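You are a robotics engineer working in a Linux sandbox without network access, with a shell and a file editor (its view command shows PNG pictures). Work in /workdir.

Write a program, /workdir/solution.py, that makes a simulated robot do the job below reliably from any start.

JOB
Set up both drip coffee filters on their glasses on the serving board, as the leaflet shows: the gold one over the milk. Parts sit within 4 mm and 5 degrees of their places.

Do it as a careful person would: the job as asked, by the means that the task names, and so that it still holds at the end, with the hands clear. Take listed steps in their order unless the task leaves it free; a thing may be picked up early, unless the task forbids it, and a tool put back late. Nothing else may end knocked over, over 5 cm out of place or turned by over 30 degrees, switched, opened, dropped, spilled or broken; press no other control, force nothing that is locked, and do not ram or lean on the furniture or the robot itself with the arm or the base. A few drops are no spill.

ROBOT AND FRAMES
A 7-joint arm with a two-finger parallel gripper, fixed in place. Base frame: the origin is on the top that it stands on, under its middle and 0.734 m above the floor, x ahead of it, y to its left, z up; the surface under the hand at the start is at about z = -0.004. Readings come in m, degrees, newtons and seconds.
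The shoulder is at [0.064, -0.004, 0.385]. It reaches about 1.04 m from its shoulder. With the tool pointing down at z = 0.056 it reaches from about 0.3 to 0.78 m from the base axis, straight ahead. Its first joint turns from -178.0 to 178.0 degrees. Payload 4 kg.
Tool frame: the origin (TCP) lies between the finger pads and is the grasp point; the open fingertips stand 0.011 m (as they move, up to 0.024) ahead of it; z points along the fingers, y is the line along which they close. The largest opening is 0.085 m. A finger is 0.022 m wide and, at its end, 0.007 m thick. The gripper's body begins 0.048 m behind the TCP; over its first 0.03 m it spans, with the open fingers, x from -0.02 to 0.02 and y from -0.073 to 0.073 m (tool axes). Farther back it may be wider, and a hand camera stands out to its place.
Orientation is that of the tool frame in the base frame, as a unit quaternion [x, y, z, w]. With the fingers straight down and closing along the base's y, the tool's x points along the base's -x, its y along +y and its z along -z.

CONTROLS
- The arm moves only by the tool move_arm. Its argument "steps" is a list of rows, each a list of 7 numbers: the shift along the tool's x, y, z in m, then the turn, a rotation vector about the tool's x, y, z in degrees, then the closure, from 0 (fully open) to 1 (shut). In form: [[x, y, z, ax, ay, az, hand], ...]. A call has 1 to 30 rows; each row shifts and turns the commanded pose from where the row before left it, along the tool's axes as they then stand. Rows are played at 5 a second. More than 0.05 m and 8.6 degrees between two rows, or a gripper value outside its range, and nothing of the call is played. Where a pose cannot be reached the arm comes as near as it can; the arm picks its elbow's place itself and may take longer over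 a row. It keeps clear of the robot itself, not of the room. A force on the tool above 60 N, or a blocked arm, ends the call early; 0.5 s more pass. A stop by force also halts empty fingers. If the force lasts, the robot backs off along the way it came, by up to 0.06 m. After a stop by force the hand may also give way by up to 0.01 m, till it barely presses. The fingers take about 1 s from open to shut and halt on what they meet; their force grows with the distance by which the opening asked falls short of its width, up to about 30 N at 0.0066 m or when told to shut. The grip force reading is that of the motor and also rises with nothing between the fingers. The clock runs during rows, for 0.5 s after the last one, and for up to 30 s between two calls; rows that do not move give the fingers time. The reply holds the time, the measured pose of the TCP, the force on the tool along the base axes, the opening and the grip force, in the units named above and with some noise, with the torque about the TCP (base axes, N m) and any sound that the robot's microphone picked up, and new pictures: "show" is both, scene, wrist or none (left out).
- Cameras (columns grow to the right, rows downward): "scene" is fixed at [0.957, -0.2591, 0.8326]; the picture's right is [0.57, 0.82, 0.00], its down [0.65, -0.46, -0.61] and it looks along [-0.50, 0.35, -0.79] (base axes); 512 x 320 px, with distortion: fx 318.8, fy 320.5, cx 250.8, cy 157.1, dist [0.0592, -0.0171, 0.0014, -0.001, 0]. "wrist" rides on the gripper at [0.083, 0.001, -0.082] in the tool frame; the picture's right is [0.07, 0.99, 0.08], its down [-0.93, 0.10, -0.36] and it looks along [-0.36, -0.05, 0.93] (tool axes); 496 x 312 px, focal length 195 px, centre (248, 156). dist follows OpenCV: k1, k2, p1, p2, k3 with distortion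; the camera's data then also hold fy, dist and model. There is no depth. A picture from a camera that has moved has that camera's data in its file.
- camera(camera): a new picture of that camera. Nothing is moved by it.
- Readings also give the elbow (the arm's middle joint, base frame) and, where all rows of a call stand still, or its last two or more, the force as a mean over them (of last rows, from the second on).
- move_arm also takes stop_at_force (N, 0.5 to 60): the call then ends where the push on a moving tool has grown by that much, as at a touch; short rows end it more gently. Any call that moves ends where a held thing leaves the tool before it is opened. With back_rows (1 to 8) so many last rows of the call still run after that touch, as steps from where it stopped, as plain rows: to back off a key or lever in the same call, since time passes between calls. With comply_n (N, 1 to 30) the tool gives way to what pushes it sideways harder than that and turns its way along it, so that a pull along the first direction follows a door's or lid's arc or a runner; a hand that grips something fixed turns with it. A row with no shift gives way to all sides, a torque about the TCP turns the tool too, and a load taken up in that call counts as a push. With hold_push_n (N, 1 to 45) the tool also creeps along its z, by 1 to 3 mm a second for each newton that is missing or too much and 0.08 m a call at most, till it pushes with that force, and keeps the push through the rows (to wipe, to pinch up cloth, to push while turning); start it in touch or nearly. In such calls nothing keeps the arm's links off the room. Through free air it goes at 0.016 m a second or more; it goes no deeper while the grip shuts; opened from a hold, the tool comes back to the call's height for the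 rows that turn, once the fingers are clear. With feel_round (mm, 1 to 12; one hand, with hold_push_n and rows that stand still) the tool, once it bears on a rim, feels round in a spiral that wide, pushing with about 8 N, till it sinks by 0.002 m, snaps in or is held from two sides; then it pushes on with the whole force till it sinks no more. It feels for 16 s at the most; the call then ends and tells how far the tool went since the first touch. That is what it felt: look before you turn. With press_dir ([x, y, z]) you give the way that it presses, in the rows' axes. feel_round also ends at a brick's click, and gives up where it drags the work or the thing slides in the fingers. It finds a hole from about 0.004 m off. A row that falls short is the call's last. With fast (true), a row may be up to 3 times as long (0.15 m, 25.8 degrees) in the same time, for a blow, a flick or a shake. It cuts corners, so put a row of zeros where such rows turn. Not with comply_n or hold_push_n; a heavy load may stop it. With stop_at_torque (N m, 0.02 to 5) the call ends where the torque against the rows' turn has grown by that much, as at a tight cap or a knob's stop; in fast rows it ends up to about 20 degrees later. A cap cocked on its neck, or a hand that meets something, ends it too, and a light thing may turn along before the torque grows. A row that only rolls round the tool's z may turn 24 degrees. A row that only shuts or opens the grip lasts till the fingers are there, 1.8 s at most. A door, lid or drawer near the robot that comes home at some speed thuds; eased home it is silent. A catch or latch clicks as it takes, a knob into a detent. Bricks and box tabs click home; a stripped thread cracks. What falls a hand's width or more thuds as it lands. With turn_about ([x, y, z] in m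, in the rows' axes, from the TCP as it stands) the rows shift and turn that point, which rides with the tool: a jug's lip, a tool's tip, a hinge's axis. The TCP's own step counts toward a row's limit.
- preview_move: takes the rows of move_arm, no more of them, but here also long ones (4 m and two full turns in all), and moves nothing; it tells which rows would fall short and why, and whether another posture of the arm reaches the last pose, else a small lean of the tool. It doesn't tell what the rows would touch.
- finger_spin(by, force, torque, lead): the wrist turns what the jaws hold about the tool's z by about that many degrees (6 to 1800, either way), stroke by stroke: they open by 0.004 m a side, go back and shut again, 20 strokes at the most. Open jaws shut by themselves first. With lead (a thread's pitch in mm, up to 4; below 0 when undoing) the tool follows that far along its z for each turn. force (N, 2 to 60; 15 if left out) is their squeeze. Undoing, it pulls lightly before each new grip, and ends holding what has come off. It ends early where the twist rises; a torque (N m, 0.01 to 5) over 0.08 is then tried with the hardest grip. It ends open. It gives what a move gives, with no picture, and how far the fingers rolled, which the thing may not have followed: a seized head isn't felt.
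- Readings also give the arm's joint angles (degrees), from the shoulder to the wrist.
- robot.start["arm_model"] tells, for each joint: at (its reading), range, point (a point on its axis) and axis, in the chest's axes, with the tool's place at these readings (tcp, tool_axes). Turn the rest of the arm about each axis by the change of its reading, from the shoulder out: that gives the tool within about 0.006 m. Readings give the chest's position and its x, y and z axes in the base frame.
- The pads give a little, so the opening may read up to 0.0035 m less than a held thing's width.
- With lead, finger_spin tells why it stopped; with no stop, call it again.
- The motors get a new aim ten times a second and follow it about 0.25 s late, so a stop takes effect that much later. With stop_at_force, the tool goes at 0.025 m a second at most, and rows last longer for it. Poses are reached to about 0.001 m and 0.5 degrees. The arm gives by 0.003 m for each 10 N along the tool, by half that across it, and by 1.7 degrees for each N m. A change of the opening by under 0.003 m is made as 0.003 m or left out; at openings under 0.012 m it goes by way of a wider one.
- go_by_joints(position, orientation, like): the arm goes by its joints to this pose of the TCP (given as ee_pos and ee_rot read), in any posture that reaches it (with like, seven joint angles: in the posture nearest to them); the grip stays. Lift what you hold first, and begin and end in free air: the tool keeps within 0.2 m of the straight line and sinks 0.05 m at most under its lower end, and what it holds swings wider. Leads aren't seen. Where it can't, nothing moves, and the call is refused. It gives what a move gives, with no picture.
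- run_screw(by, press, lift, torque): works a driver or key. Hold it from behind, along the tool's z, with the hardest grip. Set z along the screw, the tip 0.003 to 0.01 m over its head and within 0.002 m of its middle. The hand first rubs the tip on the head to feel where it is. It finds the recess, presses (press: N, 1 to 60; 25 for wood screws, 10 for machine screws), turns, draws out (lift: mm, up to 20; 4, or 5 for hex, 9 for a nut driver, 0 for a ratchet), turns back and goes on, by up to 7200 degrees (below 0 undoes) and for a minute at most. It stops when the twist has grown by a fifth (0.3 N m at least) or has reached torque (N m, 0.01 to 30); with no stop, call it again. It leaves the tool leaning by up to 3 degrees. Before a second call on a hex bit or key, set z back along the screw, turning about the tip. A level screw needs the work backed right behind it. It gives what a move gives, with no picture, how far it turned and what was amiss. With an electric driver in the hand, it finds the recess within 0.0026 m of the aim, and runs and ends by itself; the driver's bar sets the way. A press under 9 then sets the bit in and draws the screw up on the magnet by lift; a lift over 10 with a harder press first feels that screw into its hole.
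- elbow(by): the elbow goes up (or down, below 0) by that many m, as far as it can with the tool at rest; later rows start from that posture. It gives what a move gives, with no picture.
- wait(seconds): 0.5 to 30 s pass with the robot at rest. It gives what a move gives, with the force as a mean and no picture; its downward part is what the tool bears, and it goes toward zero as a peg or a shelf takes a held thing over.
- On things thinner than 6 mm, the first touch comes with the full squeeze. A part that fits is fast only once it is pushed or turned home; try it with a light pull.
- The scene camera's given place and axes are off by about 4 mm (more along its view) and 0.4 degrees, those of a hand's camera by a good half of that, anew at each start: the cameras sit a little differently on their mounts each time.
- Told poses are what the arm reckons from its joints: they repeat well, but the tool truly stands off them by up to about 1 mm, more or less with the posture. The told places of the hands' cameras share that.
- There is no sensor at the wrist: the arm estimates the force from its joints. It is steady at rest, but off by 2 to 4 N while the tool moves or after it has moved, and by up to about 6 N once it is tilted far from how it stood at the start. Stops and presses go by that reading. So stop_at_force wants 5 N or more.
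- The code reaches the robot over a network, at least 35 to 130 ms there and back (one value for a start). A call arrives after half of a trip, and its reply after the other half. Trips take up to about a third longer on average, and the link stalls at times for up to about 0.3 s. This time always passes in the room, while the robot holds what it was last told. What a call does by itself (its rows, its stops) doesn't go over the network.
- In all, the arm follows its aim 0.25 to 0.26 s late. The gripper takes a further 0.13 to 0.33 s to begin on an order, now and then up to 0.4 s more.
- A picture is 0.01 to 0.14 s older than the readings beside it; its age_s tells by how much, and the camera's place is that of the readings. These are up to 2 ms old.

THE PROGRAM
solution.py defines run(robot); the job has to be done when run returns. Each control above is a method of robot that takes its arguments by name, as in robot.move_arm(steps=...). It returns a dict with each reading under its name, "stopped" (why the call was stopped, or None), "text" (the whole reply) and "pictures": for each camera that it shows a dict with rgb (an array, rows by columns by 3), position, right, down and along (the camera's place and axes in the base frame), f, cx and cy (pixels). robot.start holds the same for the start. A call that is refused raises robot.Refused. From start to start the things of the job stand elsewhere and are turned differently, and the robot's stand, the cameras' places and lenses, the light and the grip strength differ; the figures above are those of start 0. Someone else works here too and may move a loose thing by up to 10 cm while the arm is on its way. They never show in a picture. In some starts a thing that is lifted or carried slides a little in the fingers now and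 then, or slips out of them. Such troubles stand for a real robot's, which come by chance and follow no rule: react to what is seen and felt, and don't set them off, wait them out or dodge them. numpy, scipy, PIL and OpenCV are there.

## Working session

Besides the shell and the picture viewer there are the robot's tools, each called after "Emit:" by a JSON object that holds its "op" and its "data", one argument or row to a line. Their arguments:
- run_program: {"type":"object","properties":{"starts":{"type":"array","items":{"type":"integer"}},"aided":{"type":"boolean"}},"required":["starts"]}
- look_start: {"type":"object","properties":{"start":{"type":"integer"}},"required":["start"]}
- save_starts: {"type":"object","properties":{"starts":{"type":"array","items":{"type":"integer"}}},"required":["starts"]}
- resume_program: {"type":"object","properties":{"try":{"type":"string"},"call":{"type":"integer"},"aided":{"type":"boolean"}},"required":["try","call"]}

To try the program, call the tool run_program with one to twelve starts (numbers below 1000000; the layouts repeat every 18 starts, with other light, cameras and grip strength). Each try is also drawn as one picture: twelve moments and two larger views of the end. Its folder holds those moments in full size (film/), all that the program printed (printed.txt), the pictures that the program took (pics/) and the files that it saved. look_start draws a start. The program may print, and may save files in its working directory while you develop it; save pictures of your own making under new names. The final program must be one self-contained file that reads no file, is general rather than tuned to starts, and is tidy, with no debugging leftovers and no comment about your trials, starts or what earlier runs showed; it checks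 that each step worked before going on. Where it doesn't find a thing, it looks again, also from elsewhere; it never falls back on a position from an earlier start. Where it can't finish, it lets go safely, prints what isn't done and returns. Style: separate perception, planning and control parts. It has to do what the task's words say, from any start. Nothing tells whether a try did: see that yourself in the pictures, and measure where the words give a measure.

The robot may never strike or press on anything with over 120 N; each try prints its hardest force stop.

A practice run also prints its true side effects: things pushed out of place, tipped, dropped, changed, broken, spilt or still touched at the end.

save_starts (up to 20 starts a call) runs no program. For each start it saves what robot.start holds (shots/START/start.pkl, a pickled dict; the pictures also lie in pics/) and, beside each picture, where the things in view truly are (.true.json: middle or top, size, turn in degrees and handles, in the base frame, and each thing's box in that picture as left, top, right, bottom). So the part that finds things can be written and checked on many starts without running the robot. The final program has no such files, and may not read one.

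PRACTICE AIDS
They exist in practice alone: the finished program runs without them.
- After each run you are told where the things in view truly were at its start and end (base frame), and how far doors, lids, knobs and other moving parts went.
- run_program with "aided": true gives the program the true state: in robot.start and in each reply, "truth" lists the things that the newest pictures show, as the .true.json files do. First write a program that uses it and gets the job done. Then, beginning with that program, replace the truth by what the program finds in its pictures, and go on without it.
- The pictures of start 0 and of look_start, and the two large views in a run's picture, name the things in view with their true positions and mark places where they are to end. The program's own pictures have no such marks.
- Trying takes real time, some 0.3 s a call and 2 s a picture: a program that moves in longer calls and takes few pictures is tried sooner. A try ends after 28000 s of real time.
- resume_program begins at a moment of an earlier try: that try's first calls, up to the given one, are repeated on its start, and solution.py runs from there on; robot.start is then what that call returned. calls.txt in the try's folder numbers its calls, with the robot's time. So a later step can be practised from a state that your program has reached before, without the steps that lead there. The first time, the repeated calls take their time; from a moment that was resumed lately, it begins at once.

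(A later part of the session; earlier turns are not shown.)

```bash
cd /workdir/dev && cat src/c_search.py
```

```text
CELL = 0.005
WORK_BOARD_SIZE, SERVING_BOARD_SIZE, BOARD_THICKNESS = (0.585, 0.255), (0.229, 0.11), 0.0115


@dataclass(frozen=True, eq=False)
class Board:
    """A level board: the frame in the middle of its top, x along it, and its half length and width."""
    frame: Frame
    half: np.ndarray

    @property
    def corners(self):
        return self.frame(grid((-1, 1), (-1, 1), 0).reshape(4, 3) * np.r_[self.half, 0])

    def outside(self, points):
        """How far the points lie beyond its edges; below zero within them."""
        return (abs(self.frame.inverse()(points)[..., :2]) - self.half).max(-1)

    def outward(self, points):
        """The direction across the edge that is nearest to each point."""
        return unit(np.stack([self.outside(points + MM * axis) - self.outside(points) for axis in np.eye(3)], -1))


def top_view(views, points):
    """The logarithm of the colour at a 2-D array of points, from the nearest views; NaN where unseen."""
    total, weights = 0.0, 0.0
    for view in views:
        colours, seen = view.colours(points)
        weight = (seen / norm(points - view.told.p, axis=-1) ** 6)[..., None]
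        total, weights = total + weight * np.log(colours + 8), weights + weight
    return (total / np.where(weights > 0, weights, np.nan)).astype(np.float32)


def best_rectangle(image, centre, plane, size):
    """The rectangle of about that size that is brighter than its surroundings on all four sides, or None."""
    slope = np.nan_to_num(np.dstack(np.gradient(ndimage.gaussian_filter(image, 0.8, radius=1))))
    slope = (slope / (norm(slope, axis=2, keepdims=True) + 0.1)).astype(np.float32)
    halves = [np.arange(round(0.44 * length / CELL), round(0.56 * length / CELL) + 1) for length in size]
    best, board = 0.3, None
    for yaw in np.arange(0, 180, 2) * DEG:
        axes = turn(yaw * UP)
        cells = plane @ axes.T / CELL + len(plane) // 2
        turned, sides = sample(slope, cells[..., 1], cells[..., 0]) @ axes[:2, :2].astype(np.float32), []
        for axis in (0, 1):
            lines = ndimage.uniform_filter1d(turned[..., axis], int(0.85 * size[1 - axis] / CELL), 1 - axis)
            sides += [np.array([np.roll(sign * lines, sign * half, axis) for half in halves[axis]]) for sign in (1, -1)]
        score = np.prod([side.max(0).clip(0) for side in sides], 0) ** 0.25
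        i, j = np.unravel_index(score.argmax(), score.shape)
        if score[i, j] > best:
            ends = CELL * np.array([[half[side[:, i, j].argmax()] for side in pair]
                                    for half, pair in zip(halves, (sides[:2], sides[2:]))])
            middle = plane[i, j] + np.r_[ends @ [-0.5, 0.5], 0]
            best, board = score[i, j], Board(Frame(centre + axes @ middle, axes), ends.mean(1))
    return board


def find_board(views, centre, reach, tint, size):
    """A board that stands out in the tint, or None. A second pass leaves out the edges of its duller neighbours."""
    plane = grid(spread(reach, CELL), spread(reach, CELL), 0)[:, :, 0]
    image = top_view(views, centre + plane) @ tint
    board = best_rectangle(image, centre, plane, size)
    if board is None:
        return None
    around = np.nanmedian(image[abs(board.outside(centre + plane) - 0.015) < 0.01])
    return best_rectangle(image.clip(around), centre, plane, size)


def find_work_board(views, centre):
    return find_board(views, at_height(centre, 0.007), 0.7, (1, -0.3, -0.7), WORK_BOARD_SIZE)


def find_serving_board(views, work_board):
    return find_board(views, work_board.frame.p + 0.009 * UP, 0.35, (0.5, -1.2, -0.3), SERVING_BOARD_SIZE)


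LEAFLET_WIDTH, LEAFLET_LENGTH, LEAFLET_LEAN = 0.42, 0.3, 28 * DEG


def find_leaflet(views, board):
    """The frame in the middle of the leaflet's lower edge, x to the reader's right, or None."""
    strip = grid(spread(LEAFLET_WIDTH / 2 + 0.04, CELL), spread(0.015, CELL))
    paper = (np.sign(strip[..., 1]) + 1) / 2 * (abs(strip[..., 0]) < LEAFLET_WIDTH / 2)
    pattern = ((paper - paper.mean()) / (paper.var() * paper.size)).astype(np.float32)
    behind = grid(spread(0.4, CELL), board.half[1] + np.arange(-0.01, 0.16, CELL), -BOARD_THICKNESS)[:, :, 0]
    best, leaflet = 0.15, None
    for yaw in grid((0, 180), spread(12, 1)).sum(-1).ravel() * DEG:
        frame = board.frame.turned(turn(yaw * UP), board.frame.p)
        red = top_view(views, frame(behind))[..., 0]
        if np.isnan(red).mean() < 0.5:
            contrast = cv2.matchTemplate(np.nan_to_num(red, nan=np.nanmean(red)), pattern, cv2.TM_CCORR)
            i, j = np.unravel_index(contrast.argmax(), contrast.shape) + np.array(paper.shape) // 2
            if contrast.max() > best:
                best, leaflet = contrast.max(), Frame(frame(behind[i, j]), frame.R)
    return leaflet


def tilted_axes(tilts):
    """Directions at these angles (degrees) from the upright, about 12 degrees apart."""
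    return np.array([np.cos(tilt) * UP + np.sin(tilt) * heading(angle) for tilt in np.radians(tilts)
                     for angle in np.linspace(0, 2 * np.pi, 1 + int(30 * np.sin(tilt)), endpoint=False)])


def best_pose(part, views, shifts, axes):
    """The part at the one of these shifts of its middle and these axes that suits the pictures best."""
    feet = (part.middle + shifts.reshape(-1, 1, 3) - norm(part.middle - part.pose.p) * axes).reshape(-1, 3)
    axes = np.tile(axes, (len(feet) // len(axes), 1))
    best = edge_scores(part.shape, part.scale, feet, axes, views, coarse=True).argmax()
    return part.moved(Frame(feet[best], swing(UP, axes[best])))


def measure(part, views, floors):
    """A part's pose near its supposed one: level on one of the floor heights, unless it is clearly not.

    A single view tells little about distance, so it leaves a leaning part at its supposed height.
    """
    def fitted(guesses, slack):
        return max((fit([guess], views, slack)[0] for guess in guesses), key=lambda found: evidence(found, views))

    near = spread(0.006, 0.003)
    level = [best_pose(part.moved(Frame(at_height(part.middle, z))), views, grid(near, near, 0), UP[None])
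             for z in floors]
    level = fitted(level, RESTING)
    leaning = best_pose(part, views, grid(near, near, near), np.vstack([part.pose.axis, tilted_axes((0, 11, 22))]))
    leaning = fitted([leaning, level], LOOSE)
    if len(views) == 1:
        sight = leaning.middle - views[0].camera.p
        leaning = leaning.moved(leaning.pose.shifted(sight * (part.middle - leaning.middle)[2] / sight[2]))
    off = leaning.tilt > 2.5 * DEG or abs(leaning.middle[2] - level.middle[2]) > 2.5 * MM
    return leaning if off and evidence(leaning, views) > 1.12 * evidence(level, views) else level


def measure_ring(ring, views):
    """A seat's ring near its supposed place. Its two edges are easily mixed up, so several fits are compared."""
    around, near = spread(0.024, 0.003), spread(0.004, 0.004)
    ring = best_pose(ring, views, grid(around, around, 0), UP[None])
    fits = [fit([ring.moved(ring.pose.shifted(shift))], views, RESTING)[0] for shift in grid(near, near, 0).reshape(-1, 3)]
    return max(fits, key=lambda found: support(found, views))


def measure_held(part, view):
    """A held part's pose: as supposed, unless it has clearly slid or swung between the pads.

    A dish hangs by its wall, so it can also tip about the pinch.
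    """
    pads = Frame(view.tool([0, 0, 0.02]), view.tool.R)
    held = pads.inverse() @ part.pose
    tips, tipping = (spread(8 * DEG, DEG), 0.01) if part.shape is DISH else (0, 0.003)
    slides, results = 0.006 + spread(0.018, 0.001), []
    for doubt, swinging, moves in ((0, 0.003, grid(0, 0, 0, tips, 0, 0)),
                                   (0.08, 0.005, grid(0, 0, slides, tips, 0, 0)),
                                   (0.16, 0.05, grid(spread(0.009, 0.0015), 0, slides, 0, spread(0.5, 0.05), 0))):
        moves = moves.reshape(-1, 6)
        turns = Rotation.from_rotvec(moves[:, 3:])
        feet, axes = pads(turns.apply(held.p) + moves[:, :3]), turns.apply(held.axis) @ pads.R.T
        best = edge_scores(part.shape, part.scale, feet, axes, [view]).argmax()
        found, = fit([part.moved(Frame(feet[best], swing(UP, axes[best])))], [view],
                     (0.0005, 0.0002, 0.0002, tipping, swinging, 1e-4), pads, NARROWING[4:])
        results.append((agreement(found, [view]) - doubt, found))
    return max(results, key=lambda result: result[0])[1]


def candidates(shape, scale, views, feet, axes, possible, count=10):
    """The likeliest of a shape's possible poses, which are given as arrays over (floor, row, column)."""
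    rims, scores = replace(shape, circles=shape.circles[:2], sides=()), np.zeros(possible.shape)
    scores[possible] = edge_scores(rims, scale, feet[possible], axes[possible], views, coarse=True)
    peaks = (scores == ndimage.maximum_filter(scores, (2 * len(feet), 11, 11))) & (scores > 0)
    return [Part(shape, Frame(feet[peaks][best], swing(UP, axes[peaks][best])), scale)
            for best in np.argsort(-scores[peaks])[:count]]


GOLD, SILVER = "gold", "silver"


def warmth(points, views):
    """How much green outweighs blue at a 2-D array of points."""
    readings = [view.colours(points) for view in views]
    ratios = [(green + 4) / (blue + 4) for colours, seen in readings for _, green, blue in colours[seen]]
    return np.log(np.median(ratios or 1.0))


def paper_warmth(leaflet, views):
    sheet = leaflet @ Frame(np.zeros(3), turn([-LEAFLET_LEAN, 0, 0]))
    return warmth(sheet(grid(spread(0.18, 0.01), 0, 0.15 + spread(0.12, 0.01))[:, 0]), views)


def set_of(part, views, white):
    """Whether the part belongs to the gold filter or the silver one; the milk goes with the gold."""
    if part.shape.paint is None:
        return GOLD if agreement(replace(part, shape=MILK), views) > 0.35 else SILVER
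    return GOLD if warmth(part.ring(*part.shape.paint)[None], views) > white + 0.17 else SILVER
```

```bash
cd /workdir/dev && cat src/d_scene.py
```

```text
STACK = {shape.name: shape for shape in (SEAT, GLASS, DISH, CHAMBER, PRESS, LID)}
KEYS = [(metal, name) for name in STACK for metal in (GOLD, SILVER)]
SEATS, LOOSE_PARTS = KEYS[:2], KEYS[2:]
RESTS_ON = {"glass": ("seat", -0.2), "dish": ("glass", 75.8), "chamber": ("dish", 7.9),
            "press": ("chamber", 24), "lid": ("chamber", 49.9)}
SEAT_SPACING, SLAB_THICKNESS = 111, 9.2
CHAMBER_MOUTH = (22, 55.7)
SEARCH_MARGIN = 0.12


def shapes_of(key):
    """What a part can look like."""
    shapes = [MILK_GLASS] if key == (GOLD, "glass") else [*STACK.values(), *UPTURNED]
    return [shape for shape in shapes if shape.name == key[1]]


def base_of(key):
    return key[0], RESTS_ON[key[1]][0]


def height_in_stack(name):
    return RESTS_ON[name][1] + height_in_stack(RESTS_ON[name][0]) if name in RESTS_ON else 0


class Scene:
    """What is known of the work place. Parts go by keys such as ("gold", "dish"), in the leaflet's order."""

    def __init__(self, work_board, serving_board, leaflet, white):
        self.work_board, self.serving_board, self.leaflet, self.white = work_board, serving_board, leaflet, white
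        self.scale = 2 * serving_board.half[0] / SERVING_BOARD_SIZE[0]
        self.parts, self.doubted, self.stale = {}, [], True

    # ---------------------------------------------------------------- where things are

    @property
    def level(self):
        return self.work_board.frame.p[2]

    @property
    def floors(self):
        """The heights of the table, the work board and the serving board."""
        return self.level + np.array([-BOARD_THICKNESS, 0, SLAB_THICKNESS * MM * self.scale])

    def floors_at(self, points):
        """For each floor, whether something at the points could lie on it."""
        work, serving = self.work_board.outside(points), self.serving_board.outside(points)
        return np.array([work > -0.02, (work < 0.03) & (serving > -0.02), serving < 0.03])

    def spots(self, margin, step=0.004):
        """A 2-D array of points over the work board and a margin around it."""
        plane = grid(*(spread(half + margin, step) for half in self.work_board.half), 0)[:, :, 0]
        return self.work_board.frame(plane)

    def stances(self, shape, tilt):
        """Feet and axes for a shape that rests on a floor at a tilt (degrees) or leans over the work board's
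        edge, and which of them are possible."""
        spots = self.spots(SEARCH_MARGIN)
        on = self.floors_at(spots) & (self.room(spots) > 0.012) & (self.leaflet.inverse()(spots)[..., 1] < -0.02)
        lowest = Part(shape, Frame(np.zeros(3), turn([tilt * DEG, 0, 0])), self.scale).hull[:, 2].min()
        ways = [(z - lowest, axis + 0 * spots, where)
                for z, where in zip(self.floors, on) for axis in tilted_axes([tilt])]
        ways.append((self.floors[:2].mean(), unit(UP + 0.3 * self.work_board.outward(spots)), on[0] & on[1]))
        heights, axes, possible = map(np.array, zip(*ways))
        return np.array([spots + (z - self.level) * UP for z in heights]), axes, possible

    def level_stances(self, rises):
        """The same for level things at these heights over the work board."""
        feet = np.array([self.spots(0) + rise * UP for rise in rises])
        return feet, UP + 0 * feet, np.ones(feet.shape[:3], bool)

    def room(self, points):
        """The level distance from the points to the nearest part."""
        return np.min([norm((points - part.middle)[..., :2], axis=-1) - part.radius
                       for part in self.parts.values() if part.shape is not SEAT], 0, initial=1.0)

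    def missing(self):
        return [key for key in LOOSE_PARTS if key not in self.parts]

    def undone(self):
        return [key for key in LOOSE_PARTS if not self.in_place(key)]

    def place_of(self, key):
        """Where the part's foot belongs, or None while what it rests on isn't in place."""
        if not self.in_place(base_of(key)):
            return None
        return self.parts[base_of(key)].point(RESTS_ON[key[1]][1])

    def in_place(self, key):
        part = self.parts.get(key)
        if part is None or part.shape is SEAT:
            return part is not None
        place = self.place_of(key)
        return (place is not None and part.shape not in UPTURNED and norm((part.pose.p - place)[:2]) < 3.5 * MM
                and abs(part.pose.p[2] - place[2]) < 2.5 * MM and part.tilt < 4 * DEG)

    def stack_at(self, point, reach=0.02):
        """The parts whose middles lie over or under a point."""
        return [part for part in self.parts.values() if norm((part.middle - point)[:2]) < reach]

    def stacked_height(self, part):
        """The height that the part's foot should have, if it is on one of the stacks; else None."""
        height = self.floors[2] + part.size(height_in_stack(part.shape.name))
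        over_seat = any(other.shape is SEAT for other in self.stack_at(part.middle))
        return height if over_seat and abs(part.pose.p[2] - height) < 0.02 else None

    def chamber_around(self, part):
        return next((other for other in self.parts.values() if part.shape is PRESS and other.shape is CHAMBER
                     and norm(other.middle - part.middle) < 0.025), None)

    def covers(self, part):
        """The keys of the parts that lie on or in this one, the topmost first."""
        above = [key for key, other in self.parts.items() if key not in SEATS and other.middle[2] > part.middle[2]
                 and norm((other.middle - part.middle)[:2]) < 0.7 * (part.radius + other.radius)]
        return sorted(above, key=lambda key: -self.parts[key].middle[2])

    def first_to_take(self, key):
        """The part itself, unless a later one lies on it or in its place."""
        covers = self.covers(self.parts[key]) + self.covers(self.parts[base_of(key)])
        return next((other for other in covers if KEYS.index(other) > KEYS.index(key)), key)

    # ---------------------------------------------------------------- finding and checking

    def views_of(self, part, views):
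        """The views that are near the part, with what stands in front of it blanked out."""
        views, chamber = [view for view in views if view.distance(part) < SIGHT], self.chamber_around(part)
        if chamber is not None:
            return [view.through(chamber.ring(*CHAMBER_MOUTH)) for view in views]
        others = [other for other in self.parts.values() if other is not part and other.shape.paint]
        return [view.without([other for other in others if view.distance(other) < view.distance(part)])
                for view in views]

    def set_level(self, level):
        self.work_board = Board(self.work_board.frame.shifted((level - self.level) * UP), self.work_board.half)

    def gauge(self, views):
        """Takes the camera's mount and the board's height roughly from the plainest parts, and the size
        of things from the spacing of the rings."""
        upright = self.level_stances(spread(0.018, 0.006))
        parts = [part for shape, count in ((CHAMBER, 2), (LID, 1))
                 for part in candidates(shape, self.scale, views, *upright, count)]
        parts = fit(parts, views, LEVEL, calibrate=True)
        self.scale = parts[0].scale
        self.set_level(np.median([part.pose.p[2] for part in parts]))
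        self.find_seats(views, tolerance=7 * MM)
        if self.parts:
            left, right = (self.parts.pop(key) for key in SEATS)
            self.scale = norm(right.middle - left.middle) / (SEAT_SPACING * MM)
            self.update(views)

    def calibrate(self, views, serving_top):
        """Adjusts the camera's mount and the parts' size until all views agree with the height as felt."""
        standing = [part for part in self.parts.values() if part.tilt < DEG and abs(part.pose.p[2] - self.level) < MM]
        rise = serving_top - self.floors[2]
        self.set_level(self.level + rise)
        views[0].mount.error[:3] += rise * UP @ views[0].told.R
        if standing:
            standing = [part.moved(part.pose.shifted(rise * UP)) for part in standing]
            self.scale = fit(standing, views, RESTING, calibrate=True)[0].scale
        self.parts.clear()
        self.update(views)

    def wanted(self, shapes):
        return [shape for shape in shapes if any(shape in shapes_of(key) for key in self.missing())]

    def update(self, views, thorough=False):
        """Checks the stacks from the top down, and looks afresh for all that isn't in place, the plainest first.
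        A part that is now hidden under another is taken to be where it was."""
        self.find_seats(views)
        unsure = {key: self.parts.pop(key) for key in reversed(LOOSE_PARTS)
                  if key in self.parts and (not self.in_place(key) or self.contradicted(self.parts[key], views))}
        guesses = [*unsure.values()] + [Part(shapes_of(key)[0], Frame(self.place_of(key)), self.scale)
                                        for key in self.missing() if self.place_of(key) is not None]
        for group in ([CHAMBER], [DISH, LID, *UPTURNED] if thorough else [DISH, LID], [PRESS], [MILK_GLASS], [GLASS]):
            found = [part for shape in self.wanted(group)
                     for part in candidates(shape, self.scale, views, *self.stances(shape, shape.lie))]
            self.admit([guess for guess in guesses if guess.shape in self.wanted(group)] + found, views)
        if thorough:
            self.find_fallen(views)
        self.parts.update({key: part for key, part in unsure.items() if key not in self.parts and self.covers(part)})
        self.stale = False

    def find_fallen(self, views):
        """Looks for missing dishes and lids on top of other things and at any tilt."""
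        guesses, opaque = [], [part for part in self.parts.values() if part.shape.paint]
        for shape in self.wanted([DISH, LID, *UPTURNED]):
            guesses += candidates(shape, self.scale, views, *self.level_stances(np.arange(0.012, 0.17, 0.005)))
            around = [view.without(opaque) for view in views]
            for tilt in range(15, 61, 15):
                guesses += candidates(shape, self.scale, around, *self.stances(shape, tilt), count=4)
        self.admit([self.measured(guess, views)[0] for guess in guesses], views, anywhere=True)

    def find_seats(self, views, tolerance=3 * MM):
        """Measures the serving board's rings; what stands in them goes along if they have moved.
        The leaflet puts the gold filter on the reader's left."""
        board = find_serving_board(views, self.work_board)
        if board is None:
            return
        along, middle = board.frame.R[:, 0], at_height(board.frame.p, self.floors[2])
        step = along * np.sign(along @ self.leaflet.R[:, 0]) * SEAT_SPACING * MM * self.scale
        rings = [measure_ring(Part(SEAT, Frame(middle + side * step), self.scale), views) for side in (-0.5, 0.5)]
        spacing = norm(rings[1].middle - rings[0].middle)
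        if abs(spacing - norm(step)) < tolerance and all(evidence(ring, views) > 1 for ring in rings):
            self.serving_board = board
            shifts = {key[0]: ring.pose.p - self.parts.setdefault(key, ring).pose.p for key, ring in zip(SEATS, rings)}
            if max(map(norm, shifts.values())) > 3 * MM:
                self.parts.update({key: part.moved(part.pose.shifted(shifts[key[0]]))
                                   for key, part in self.parts.items() if self.in_place(key)})

    def measured(self, guess, views):
        """The part as measured near a guess, how surely it was seen, and the set that it seems to belong to."""
        seen, height = self.views_of(guess, views), self.stacked_height(guess)
        if not seen:
            return guess, 0, SILVER
        part = measure(guess, seen, self.floors[self.floors_at(guess.middle)] if height is None else [height])
        return part, evidence(part, seen), set_of(part, seen, self.white)

    def admit(self, guesses, views, anywhere=False):
        """Takes the best of some guesses for the missing parts that they match. Glasses seldom lean, and a
        part that lies on or against another has to be seen very clearly."""
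        found = [self.measured(guess, views) for guess in guesses]
        found.sort(key=lambda entry: entry[0].tilt * (0.3 if entry[0].shape.paint else 1.5) - entry[1])
        for part, sureness, metal in found:
            key = metal, part.shape.name
            has_room = self.room(part.middle) > 0.012 or self.stacked_height(part) is not None
            sure = sureness > 1.5 if anywhere else sureness > 1.2 and has_room
            sunk = part.hull[:, 2].min() < self.floors[0] - 8 * MM
            if sure and not sunk and key not in self.parts and part.shape in shapes_of(key):
                self.parts[key] = part

    def measure(self, key, views):
        """Measures a part anew, or forgets it if it isn't near where it was."""
        part, sureness, _ = self.measured(self.parts.pop(key), views)
        if sureness > 1:
            self.parts[key] = part
        else:
            self.stale = True

    def contradicted(self, part, views):
        """Whether the views should show the part, but don't."""
        if self.chamber_around(part) or any(name != "press" for _, name in self.covers(part)):
            return False
        near = [view for view in views if view.distance(part) < 0.8 * SIGHT]
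        seen = [view for view in self.views_of(part, near) if share_in_view(part, view) > 0.6]
        return bool(seen) and agreement(part, seen) < part.shape.plainness

    def review(self, views):
        """The parts on which the views cast new doubt. Any doubt makes the scene stale."""
        doubted = [part for part in self.parts.values() if self.contradicted(part, views)
                   and all(norm(part.middle - earlier.middle) > 3 * MM for earlier in self.doubted)]
        self.doubted += doubted
        self.stale |= bool(doubted)
        return doubted
```

```bash
cd /workdir/dev && cat src/e_planning.py
```

```text
# ======================================================================================
# Planning
# ======================================================================================

def pointing(yaw, lean=0.0, toward=0.0):
    """Tool axes with the camera's side toward yaw and the fingers down, leaning toward a bearing."""
    return turn(lean * np.cross(heading(toward), UP)) @ turn(yaw * UP) @ np.diag([1.0, -1.0, -1.0])


def yaw_of(pose):
    return bearing(swing(pose.axis, -UP) @ pose.R[:, 0])


class Kinematics:
    """What the arm can reach, and which way round the hand has to turn."""

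    MAX_ROLL = 135 * DEG

    def __init__(self, start):
        model = start["arm_model"]
        joints = Frame(np.array(start["chest position"]), np.array(start["chest axes"]).T)(model["point"])
        upper, fore = norm(joints[3] - joints[1]), norm(joints[5] - joints[3])
        bends = np.radians(model["range"][3]) + [20 * DEG, -4 * DEG]
        self.shoulder, self.hand = at_height(joints[0], joints[1][2]), norm(tool_pose(start).p - joints[5])
        self.far, self.near = np.sqrt(upper ** 2 + fore ** 2 + 2 * upper * fore * np.cos(bends))

    def wrist(self, pose):
        return pose.p - self.hand * pose.axis - self.shoulder

    def roll(self, pose):
        """The hand's turn away from the middle of the last joint's range."""
        return wrap(yaw_of(pose) - bearing(self.wrist(pose)))

    def shortfall(self, pose):
        """The level shift that would bring the pose within reach."""
        wrist = self.wrist(pose)
        out = norm(wrist[:2])
        least, most = (np.sqrt(max(limit ** 2 - wrist[2] ** 2, 0.22 ** 2)) for limit in (self.near, self.far))
        return heading(bearing(wrist)) * (np.clip(out, least, most) - out)

    def within_reach(self, pose):
        return pose.shifted(self.shortfall(pose))

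    def reaches(self, *poses):
        return all(norm(self.shortfall(pose)) < 1e-6 and abs(self.roll(pose)) < self.MAX_ROLL for pose in poses)

    def line(self, start, goal):
        """Closely spaced poses on the straight way from start to goal."""
        spin = wrap(bearing(self.wrist(goal)) - bearing(self.wrist(start))) + self.roll(goal) - self.roll(start)
        lean = Rotation.from_matrix((turn(spin * UP) @ start.R).T @ goal.R).as_rotvec()
        count = int(max(norm(goal.p - start.p) / 0.012, (abs(spin) + norm(lean)) / (8 * DEG))) + 2
        shares, (first, last) = np.linspace(0, 1, count), map(self.shortfall, (start, goal))
        poses = [Frame(start.p + t * (goal.p - start.p), turn(t * spin * UP) @ start.R @ turn(t * lean)) for t in shares]
        return [self.within_reach(pose).shifted((t - 1) * first - t * last) for pose, t in zip(poses, shares)]


def prism(centre, top, half=(0, 0), radius=0.0, yaw=0.0, bottom=-1.0):
    """An upright solid whose section is a rectangle widened by a radius."""
    return centre[0], centre[1], yaw, *half, radius, bottom, top


def part_prisms(part):
    return [prism(part.point(height), part.ring(radius, height)[:, 2].max(), radius=part.size(radius))
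            for radius, height in part.shape.hull if height > 0]


def board_prism(board, top):
    return prism(board.frame.p, top, board.half, yaw=bearing(board.frame.R[:, 0]))


def leaflet_prisms(leaflet, count=12):
    """The leaning leaflet as a flight of steps."""
    back, rise = LEAFLET_LENGTH / count * np.sin(LEAFLET_LEAN), LEAFLET_LENGTH / count * np.cos(LEAFLET_LEAN)
    return [prism(leaflet([0, 0.1 + step * back, 0]), leaflet.p[2] + (step + 1) * rise,
                  (LEAFLET_WIDTH / 2 + 0.03, 0.1), yaw=bearing(leaflet.R[:, 0])) for step in range(count)]


class Obstacles:
    """Prisms to keep clear of."""

    def __init__(self, prisms):
        self.prisms = np.array(prisms, np.float32).T

    def _gaps(self, points):
        """How far each point lies beside, above and below each prism."""
        x, y, yaw, half_x, half_y, radius, bottom, top = self.prisms
        px, py, pz = np.asarray(points, np.float32).T[..., None]
        u = abs((px - x) * np.cos(yaw) + (py - y) * np.sin(yaw)) - half_x
        v = abs((py - y) * np.cos(yaw) - (px - x) * np.sin(yaw)) - half_y
        return np.sqrt(u.clip(0) ** 2 + v.clip(0) ** 2) - radius, pz - top, bottom - pz

    def clearance(self, poses, body):
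        """The body's least distance from them at these poses. Heights are surer, so they count more."""
        beside, above, below = self._gaps(np.vstack([pose(body) for pose in poses]))
        return np.maximum(beside, 2.5 * np.maximum(above, below)).min()

    def headroom(self, points, margin):
        """How far the points are above whatever lies under them or within a margin beside them."""
        beside, above, _ = self._gaps(points)
        return above[beside < margin].min()


ROBOT_STAND = Obstacles([prism((0.018, 0.04), 0.1, (0.11, 0.17), bottom=0.07), prism((0, 0), 0.07, radius=0.12),
                         prism((0.06, 0), 0.44, radius=0.06), prism((-0.02, 0.14), 1.1, radius=0.04)])


def hand_points(opening, lens):
    """Points on the hand's surface, camera and wrist included, in the tool frame."""
    boxes = [(lens - [0.04, 0.018, 0.035], lens + [0.023, 0.018, 0.008]),
             ([0.03, -0.048, -0.175], [0.085, 0.048, -0.135]), ([-0.068, -0.02, -0.135], [-0.04, 0.02, -0.08])]
    blocks = np.array([*hand_blocks(opening)] + [grid(*zip(*box)).reshape(8, 3) for box in boxes])
    halfway = (blocks[:, :, None] + blocks[:, None]).reshape(-1, 3) / 2
    wrist = [0.047 * heading(angle) + z * UP for angle in np.arange(12) * 30 * DEG for z in (-0.1, -0.18, -0.27, -0.36)]
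    return np.unique(np.vstack([halfway, wrist]).round(4), axis=0)


@dataclass(frozen=True)
class Grip:
    """How a shape is held. In mm: its width there, how far the fingers reach below its top, and how much
    wider the jaws stand to come and to go. In degrees: how far the hand may lean to take it and to fit it."""
    width: float
    depth: float
    coming: float
    going: float
    taking_lean: float
    fitting_lean: float


GRIPS = {GLASS: Grip(59.5, 25, 18, 14, 35, 28), MILK_GLASS: Grip(59.5, 25, 18, 14, 35, 28),
         DISH: Grip(3.8, 7, 9, 4, 0, 18), CHAMBER: Grip(54.5, 25, 18, 14, 35, 28),
         PRESS: Grip(11.5, 12, 16, 4, 70, 13), LID: Grip(14.5, 11, 16, 12, 60, 28),
         UPTURNED_DISH: Grip(49.5, 5.2, 10, 8, 60, 0), UPTURNED_LID: Grip(46.5, 5.5, 9, 30, 65, 0)}
DISH_WALL_RADIUS, DISH_WALL_LEAN = 41, 22 * DEG
FIRST_LIFT, HEADROOM, TRAVEL_HEIGHT, TOUCH_OPENING = 0.025, 0.025, 0.15, 0.012


def opening_for(part):
    grip = GRIPS[part.shape]
    return min(FULL_OPENING, part.size(grip.width) + grip.coming * MM)


def backed_off(tool, part, direction):
    """The tool drawn back in a direction until the fingers are well clear of the part."""
    return tool.shifted((part.size(GRIPS[part.shape].depth) + 0.022) / direction[2] ** 2 * direction)


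def ways_to_hold(part):
    """All grasps of a part, each as (tool pose, how far the hand leans more than it should).

    A dish is pinched by its wall. An upturned part is taken slantwise by its collar, with the fingers'
    corners, so that it can be swung over.
    """
    grip, axis = GRIPS[part.shape], part.pose.axis
    depth, tip = part.size(grip.depth), fingertip(part.size(grip.width))
    for angle in np.arange(0, 360, 10) * DEG:
        across = swing(UP, axis) @ heading(angle)
        if part.shape is DISH:
            fingers = -np.cos(DISH_WALL_LEAN) * axis - np.sin(DISH_WALL_LEAN) * across
            spot = part.top + part.size(DISH_WALL_RADIUS) * across + (depth - tip) * fingers
            for side in (np.cross(axis, across), np.cross(across, axis)):
                yield Frame(spot, np.column_stack([side, np.cross(fingers, side), fingers])), 0.0
            continue
        for lean in spread(grip.taking_lean, 5) * DEG:
            fingers = turn(across * lean) @ -axis
            axes = np.column_stack([np.cross(across, fingers), across, fingers])
            if part.shape not in UPTURNED:
                reach = (depth - FINGER_WIDTH / 2 * abs(np.sin(lean))) / np.cos(lean)
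                yield Frame(part.top + (reach - tip) * fingers, axes), abs(lean)
            elif abs(lean) > (grip.taking_lean - 26) * DEG:
                corner = axes @ [-np.sign(axes[:, 0] @ axis) * FINGER_WIDTH / 2, 0, tip]
                yield Frame(part.top - depth * axis - corner, axes), 0.3 * (grip.taking_lean * DEG - abs(lean))


def as_held(part, tool):
    """The part in the tool's frame, once the shutting jaws have centred it."""
    held = part.moved(tool.inverse() @ part.pose)
    if part.shape is DISH:
        return held.moved(held.pose.shifted(-held.pose.p * [1, 0, 0]))
    pose = held.pose.turned(swing(held.pose.axis, unit(held.pose.axis * [1, 0, 1])), held.top)
    return held.moved(pose.shifted(-pose.p * [0, 1, 0]))


def lean_in_hand(held):
    """How far a part, given in the tool's frame, is swung about the line along which the jaws close."""
    return abs(np.arctan2(held.pose.axis[0], -held.pose.axis[2]))


def carried_to(tool, part, place):
    """The tool pose, turned as little as possible, that gives the held part the foot and axis of a place."""
    return tool.turned(swing(part.pose.axis, place.axis), part.pose.p).shifted(place.p - part.pose.p)


def cheapest_first(options):
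    return [option for cost, option in sorted(options, key=lambda entry: entry[0]) if np.isfinite(cost)]


class Planner:
    """Chooses poses and ways among the things of a scene. Each choice is a list of options, the best first;
    an option is the tool pose to travel to, followed by those that the hand has to reach from there."""

    def __init__(self, scene, kinematics, lens):
        self.scene, self.kinematics, self.lens = scene, kinematics, lens

    def obstacles(self, apart_from=(), unsure=False):
        """All that is in the way. With unsure, something as tall as a glass could stand anywhere."""
        scene = self.scene
        table, work_top, serving_top = scene.floors
        ground = work_top + GLASS.hull[-1][1] * MM if unsure else table
        fixed = [prism((0, 0), ground, radius=3), board_prism(scene.work_board, work_top),
                 board_prism(scene.serving_board, serving_top), *leaflet_prisms(scene.leaflet)]
        return Obstacles(fixed + [solid for part in scene.parts.values() if part not in apart_from
                                  for solid in part_prisms(part)])

    def crowding(self, poses, hand, obstacles, wanted):
        """The cost of having less than the wanted room around the hand; infinite if it wouldn't fit."""
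        gap = min(obstacles.clearance(poses, hand), ROBOT_STAND.clearance(poses, hand) - 0.006)
        return 150 * max(0, wanted - gap) if gap > 0.0015 else np.inf

    def vantages(self, target, distance, yaw):
        """Poses that point the hand at a target from about that yaw and distance, or else from farther.
        They leave the jaws room to open and shut."""
        hand = np.vstack([hand_points(FULL_OPENING, self.lens), *hand_blocks(FULL_OPENING / 2), *hand_blocks(0)])
        obstacles, options = self.obstacles(unsure=self.scene.stale), []
        for spin, lean in grid(spread(90, 15), spread(40, 5)).reshape(-1, 2) * DEG:
            axes = pointing(yaw + spin, lean, bearing(target - self.kinematics.shoulder))
            pose = Frame(target - distance * axes[:, 2], axes)
            if self.kinematics.reaches(pose):
                rise = max(0, HEADROOM - obstacles.headroom(pose(hand), 0.02))
                pose = self.kinematics.within_reach(pose.shifted(rise * UP))
                if ROBOT_STAND.clearance([pose], hand) > 0.04:
                    options.append((3 * abs(lean) + abs(spin) + 10 * rise, [pose]))
        farther = self.vantages(target, distance + 0.03, yaw) if len(options) < 8 and distance < 0.3 else []
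        return cheapest_first(options) + farther

    def grasps(self, part):
        """Ways to take a part: the tool over it, at it, and with it lifted."""
        hand, options = hand_points(opening_for(part), self.lens), []
        obstacles = self.obstacles(apart_from=[part, self.scene.chamber_around(part)])
        for grasp, lean in ways_to_hold(part):
            slant, over = angle_between(grasp.axis, -UP), backed_off(grasp, part, -grasp.axis)
            if slant < 48 * DEG and self.kinematics.reaches(over, grasp):
                lifted = self.kinematics.within_reach(grasp.shifted(FIRST_LIFT * UP))
                poses = [over, grasp, lifted if ROBOT_STAND.clearance([lifted], hand) > 0.03 else over]
                cost = 4 * lean + slant + 0.3 * self.kinematics.roll(grasp) ** 2
                options.append((cost + self.crowding(poses, hand, obstacles, 0.015), poses))
        return cheapest_first(options)

    def placings(self, tool, part, place, entry):
        """Ways to bring a held part down into a place that is `entry` deep: the tool over it and at it."""
        hand, options = hand_points(opening_for(part), self.lens), []
        obstacles = self.obstacles(apart_from=self.scene.stack_at(place.p))
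        for spin in np.arange(-180, 180, 10) * DEG:
            goal = carried_to(tool.turned(turn(spin * part.pose.axis), part.pose.p), part, place)
            poses = [goal.shifted((entry + HEADROOM) * UP), goal]
            if self.kinematics.reaches(*poses):
                cost = 0.3 * abs(spin) + 0.3 * self.kinematics.roll(goal) ** 2
                options.append((cost + self.crowding(poses, hand, obstacles, 0.025), poses))
        return cheapest_first(options)

    def free_spot(self, radius, near):
        """A spot on the work board with room for something of that radius, and handy to reach."""
        scene = self.scene
        spots = scene.spots(0).reshape(-1, 3)
        room = np.min([scene.room(spots) - 0.015, scene.serving_board.outside(spots), -scene.work_board.outside(spots)], 0)
        stretch = abs(norm((spots - self.kinematics.shoulder)[:, :2], axis=1) - 0.48)
        return spots[np.argmin(30 * (radius + 0.012 - room).clip(0) + 5 * (stretch - 0.15).clip(0)
                               + norm(spots - near, axis=1))]

    def touches(self, spot):
        """Ways to touch a spot with the fingertips: the tool a little over it and a little past it."""
        hand, obstacles, options = hand_points(TOUCH_OPENING, self.lens), self.obstacles(), []
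        for roll in spread(90, 15) * DEG:
            axes = pointing(bearing(spot - self.kinematics.shoulder) + roll)
            poses = [Frame(spot + (fingertip(TOUCH_OPENING) + height) * UP, axes) for height in (0.02, -0.005)]
            options.append((0.3 * abs(roll) + self.crowding(poses[:1], hand, obstacles, 0.035), poses))
        return cheapest_first(options)

    def resting_place(self, tool, part):
        """A free place for a held part, as near upright as the hand can bring it."""
        spot = self.free_spot(part.radius + 0.02, part.pose.p)
        places = [Frame(spot + part.radius * np.sin(tilt) * UP, turn([tilt, 0, 0])) for tilt in np.radians([0, 12, 24])]
        return next((place for place in places if self.placings(tool, part, place, 0)), places[0])

    def tippings(self, tool, held):
        """Ways to lean an upturned part on its edge so that it falls the right way up: the tool over a free
        spot, as low as hand and part can go, and drawn back."""
        hand, obstacles, options = hand_points(opening_for(held), self.lens), self.obstacles(), []
        spot = self.free_spot(held.radius + 0.02, tool.p)
        for toward, side, lean in grid(range(0, 360, 15), (0, 180), range(40, 71, 5)).reshape(-1, 3) * DEG:
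            swung = Frame(np.zeros(3), pointing(toward + side, lean, toward))
            part = held.moved(swung @ held.pose)
            edge = min(part.hull, key=lambda point: point[2])
            fall = max(0, edge[2] - swung(hand)[:, 2].min() + 0.005)
            down = swung.shifted(spot + part.radius * heading(toward) + fall * UP - edge)
            poses = [down.shifted(2 * HEADROOM * UP), down, down.shifted(0.01 * UP - 0.06 * heading(toward))]
            if part.tilt > 95 * DEG and fall < 0.025 and self.kinematics.reaches(*poses):
                overhang = max(0, self.scene.work_board.outside(poses[-1]([0, 0, -0.15])))
                cost = 4 * abs(part.tilt - 130 * DEG) + 60 * fall + 5 * overhang + 0.3 * self.kinematics.roll(down) ** 2
                options.append((cost + self.crowding(poses, hand, obstacles, 0.012), poses))
        return cheapest_first(options)

    def routes(self, start, goal, opening, held=None):
        """Paths from start to goal. The empty hand goes high; a held part goes low over the board, and
        rather around things than over them, as long as all the others are accounted for."""
        obstacles = self.obstacles(unsure=self.scene.stale or len(self.scene.missing()) > 1)
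        body, line = hand_points(opening, self.lens), self.kinematics.line(start, goal)
        lowest, foot = max(TRAVEL_HEIGHT, start.p[2], goal.p[2]), np.zeros(3)
        if held is not None:
            body, lowest, foot = np.vstack([body, held.hull]), 0, held.pose.p
        bow, options = np.sin(np.linspace(0, np.pi, len(line)))[:, None] * np.cross(UP, goal.p - start.p), []
        for bend in spread(0.45, 0.15) if held else [0]:
            path = self._over([pose.shifted(bend * aside) for pose, aside in zip(line, bow)], body, obstacles, lowest)
            feet = np.array([pose(foot) for pose in path])
            risk = 0.02 + feet[:, 2] - self.scene.level + 2 * self.scene.work_board.outside(feet).clip(0)
            if ROBOT_STAND.clearance(path[1:], body) > 0.002:
                options.append((norm(np.diff(feet, axis=0), axis=1) @ risk[1:], path))
        return cheapest_first(options)

    def _over(self, poses, body, obstacles, lowest):
        """The poses at heights that clear the obstacles, rising once and sinking once."""
        margins = 0.015 + 0.01 * np.sin(np.linspace(0, np.pi, len(poses)))
        inside = [self.kinematics.within_reach(pose) for pose in poses]
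        heights = np.array([max(lowest, pose.p[2] + HEADROOM - obstacles.headroom(pose(body), margin))
                            for pose, margin in zip(inside, margins)])
        heights[[0, -1]] = np.maximum(heights[[0, -1]], [poses[0].p[2], poses[-1].p[2]])
        apart = abs(np.arange(len(poses))[:, None] - np.arange(len(poses)))
        heights = (heights - 0.03 * (apart - 1).clip(0)).max(1)
        heights = np.minimum(np.maximum.accumulate(heights), np.maximum.accumulate(heights[::-1])[::-1])
        raised = [self.kinematics.within_reach(Frame(at_height(pose.p, z), pose.R)) for pose, z in zip(inside, heights)]
        return [poses[0], *raised, poses[-1]]
```

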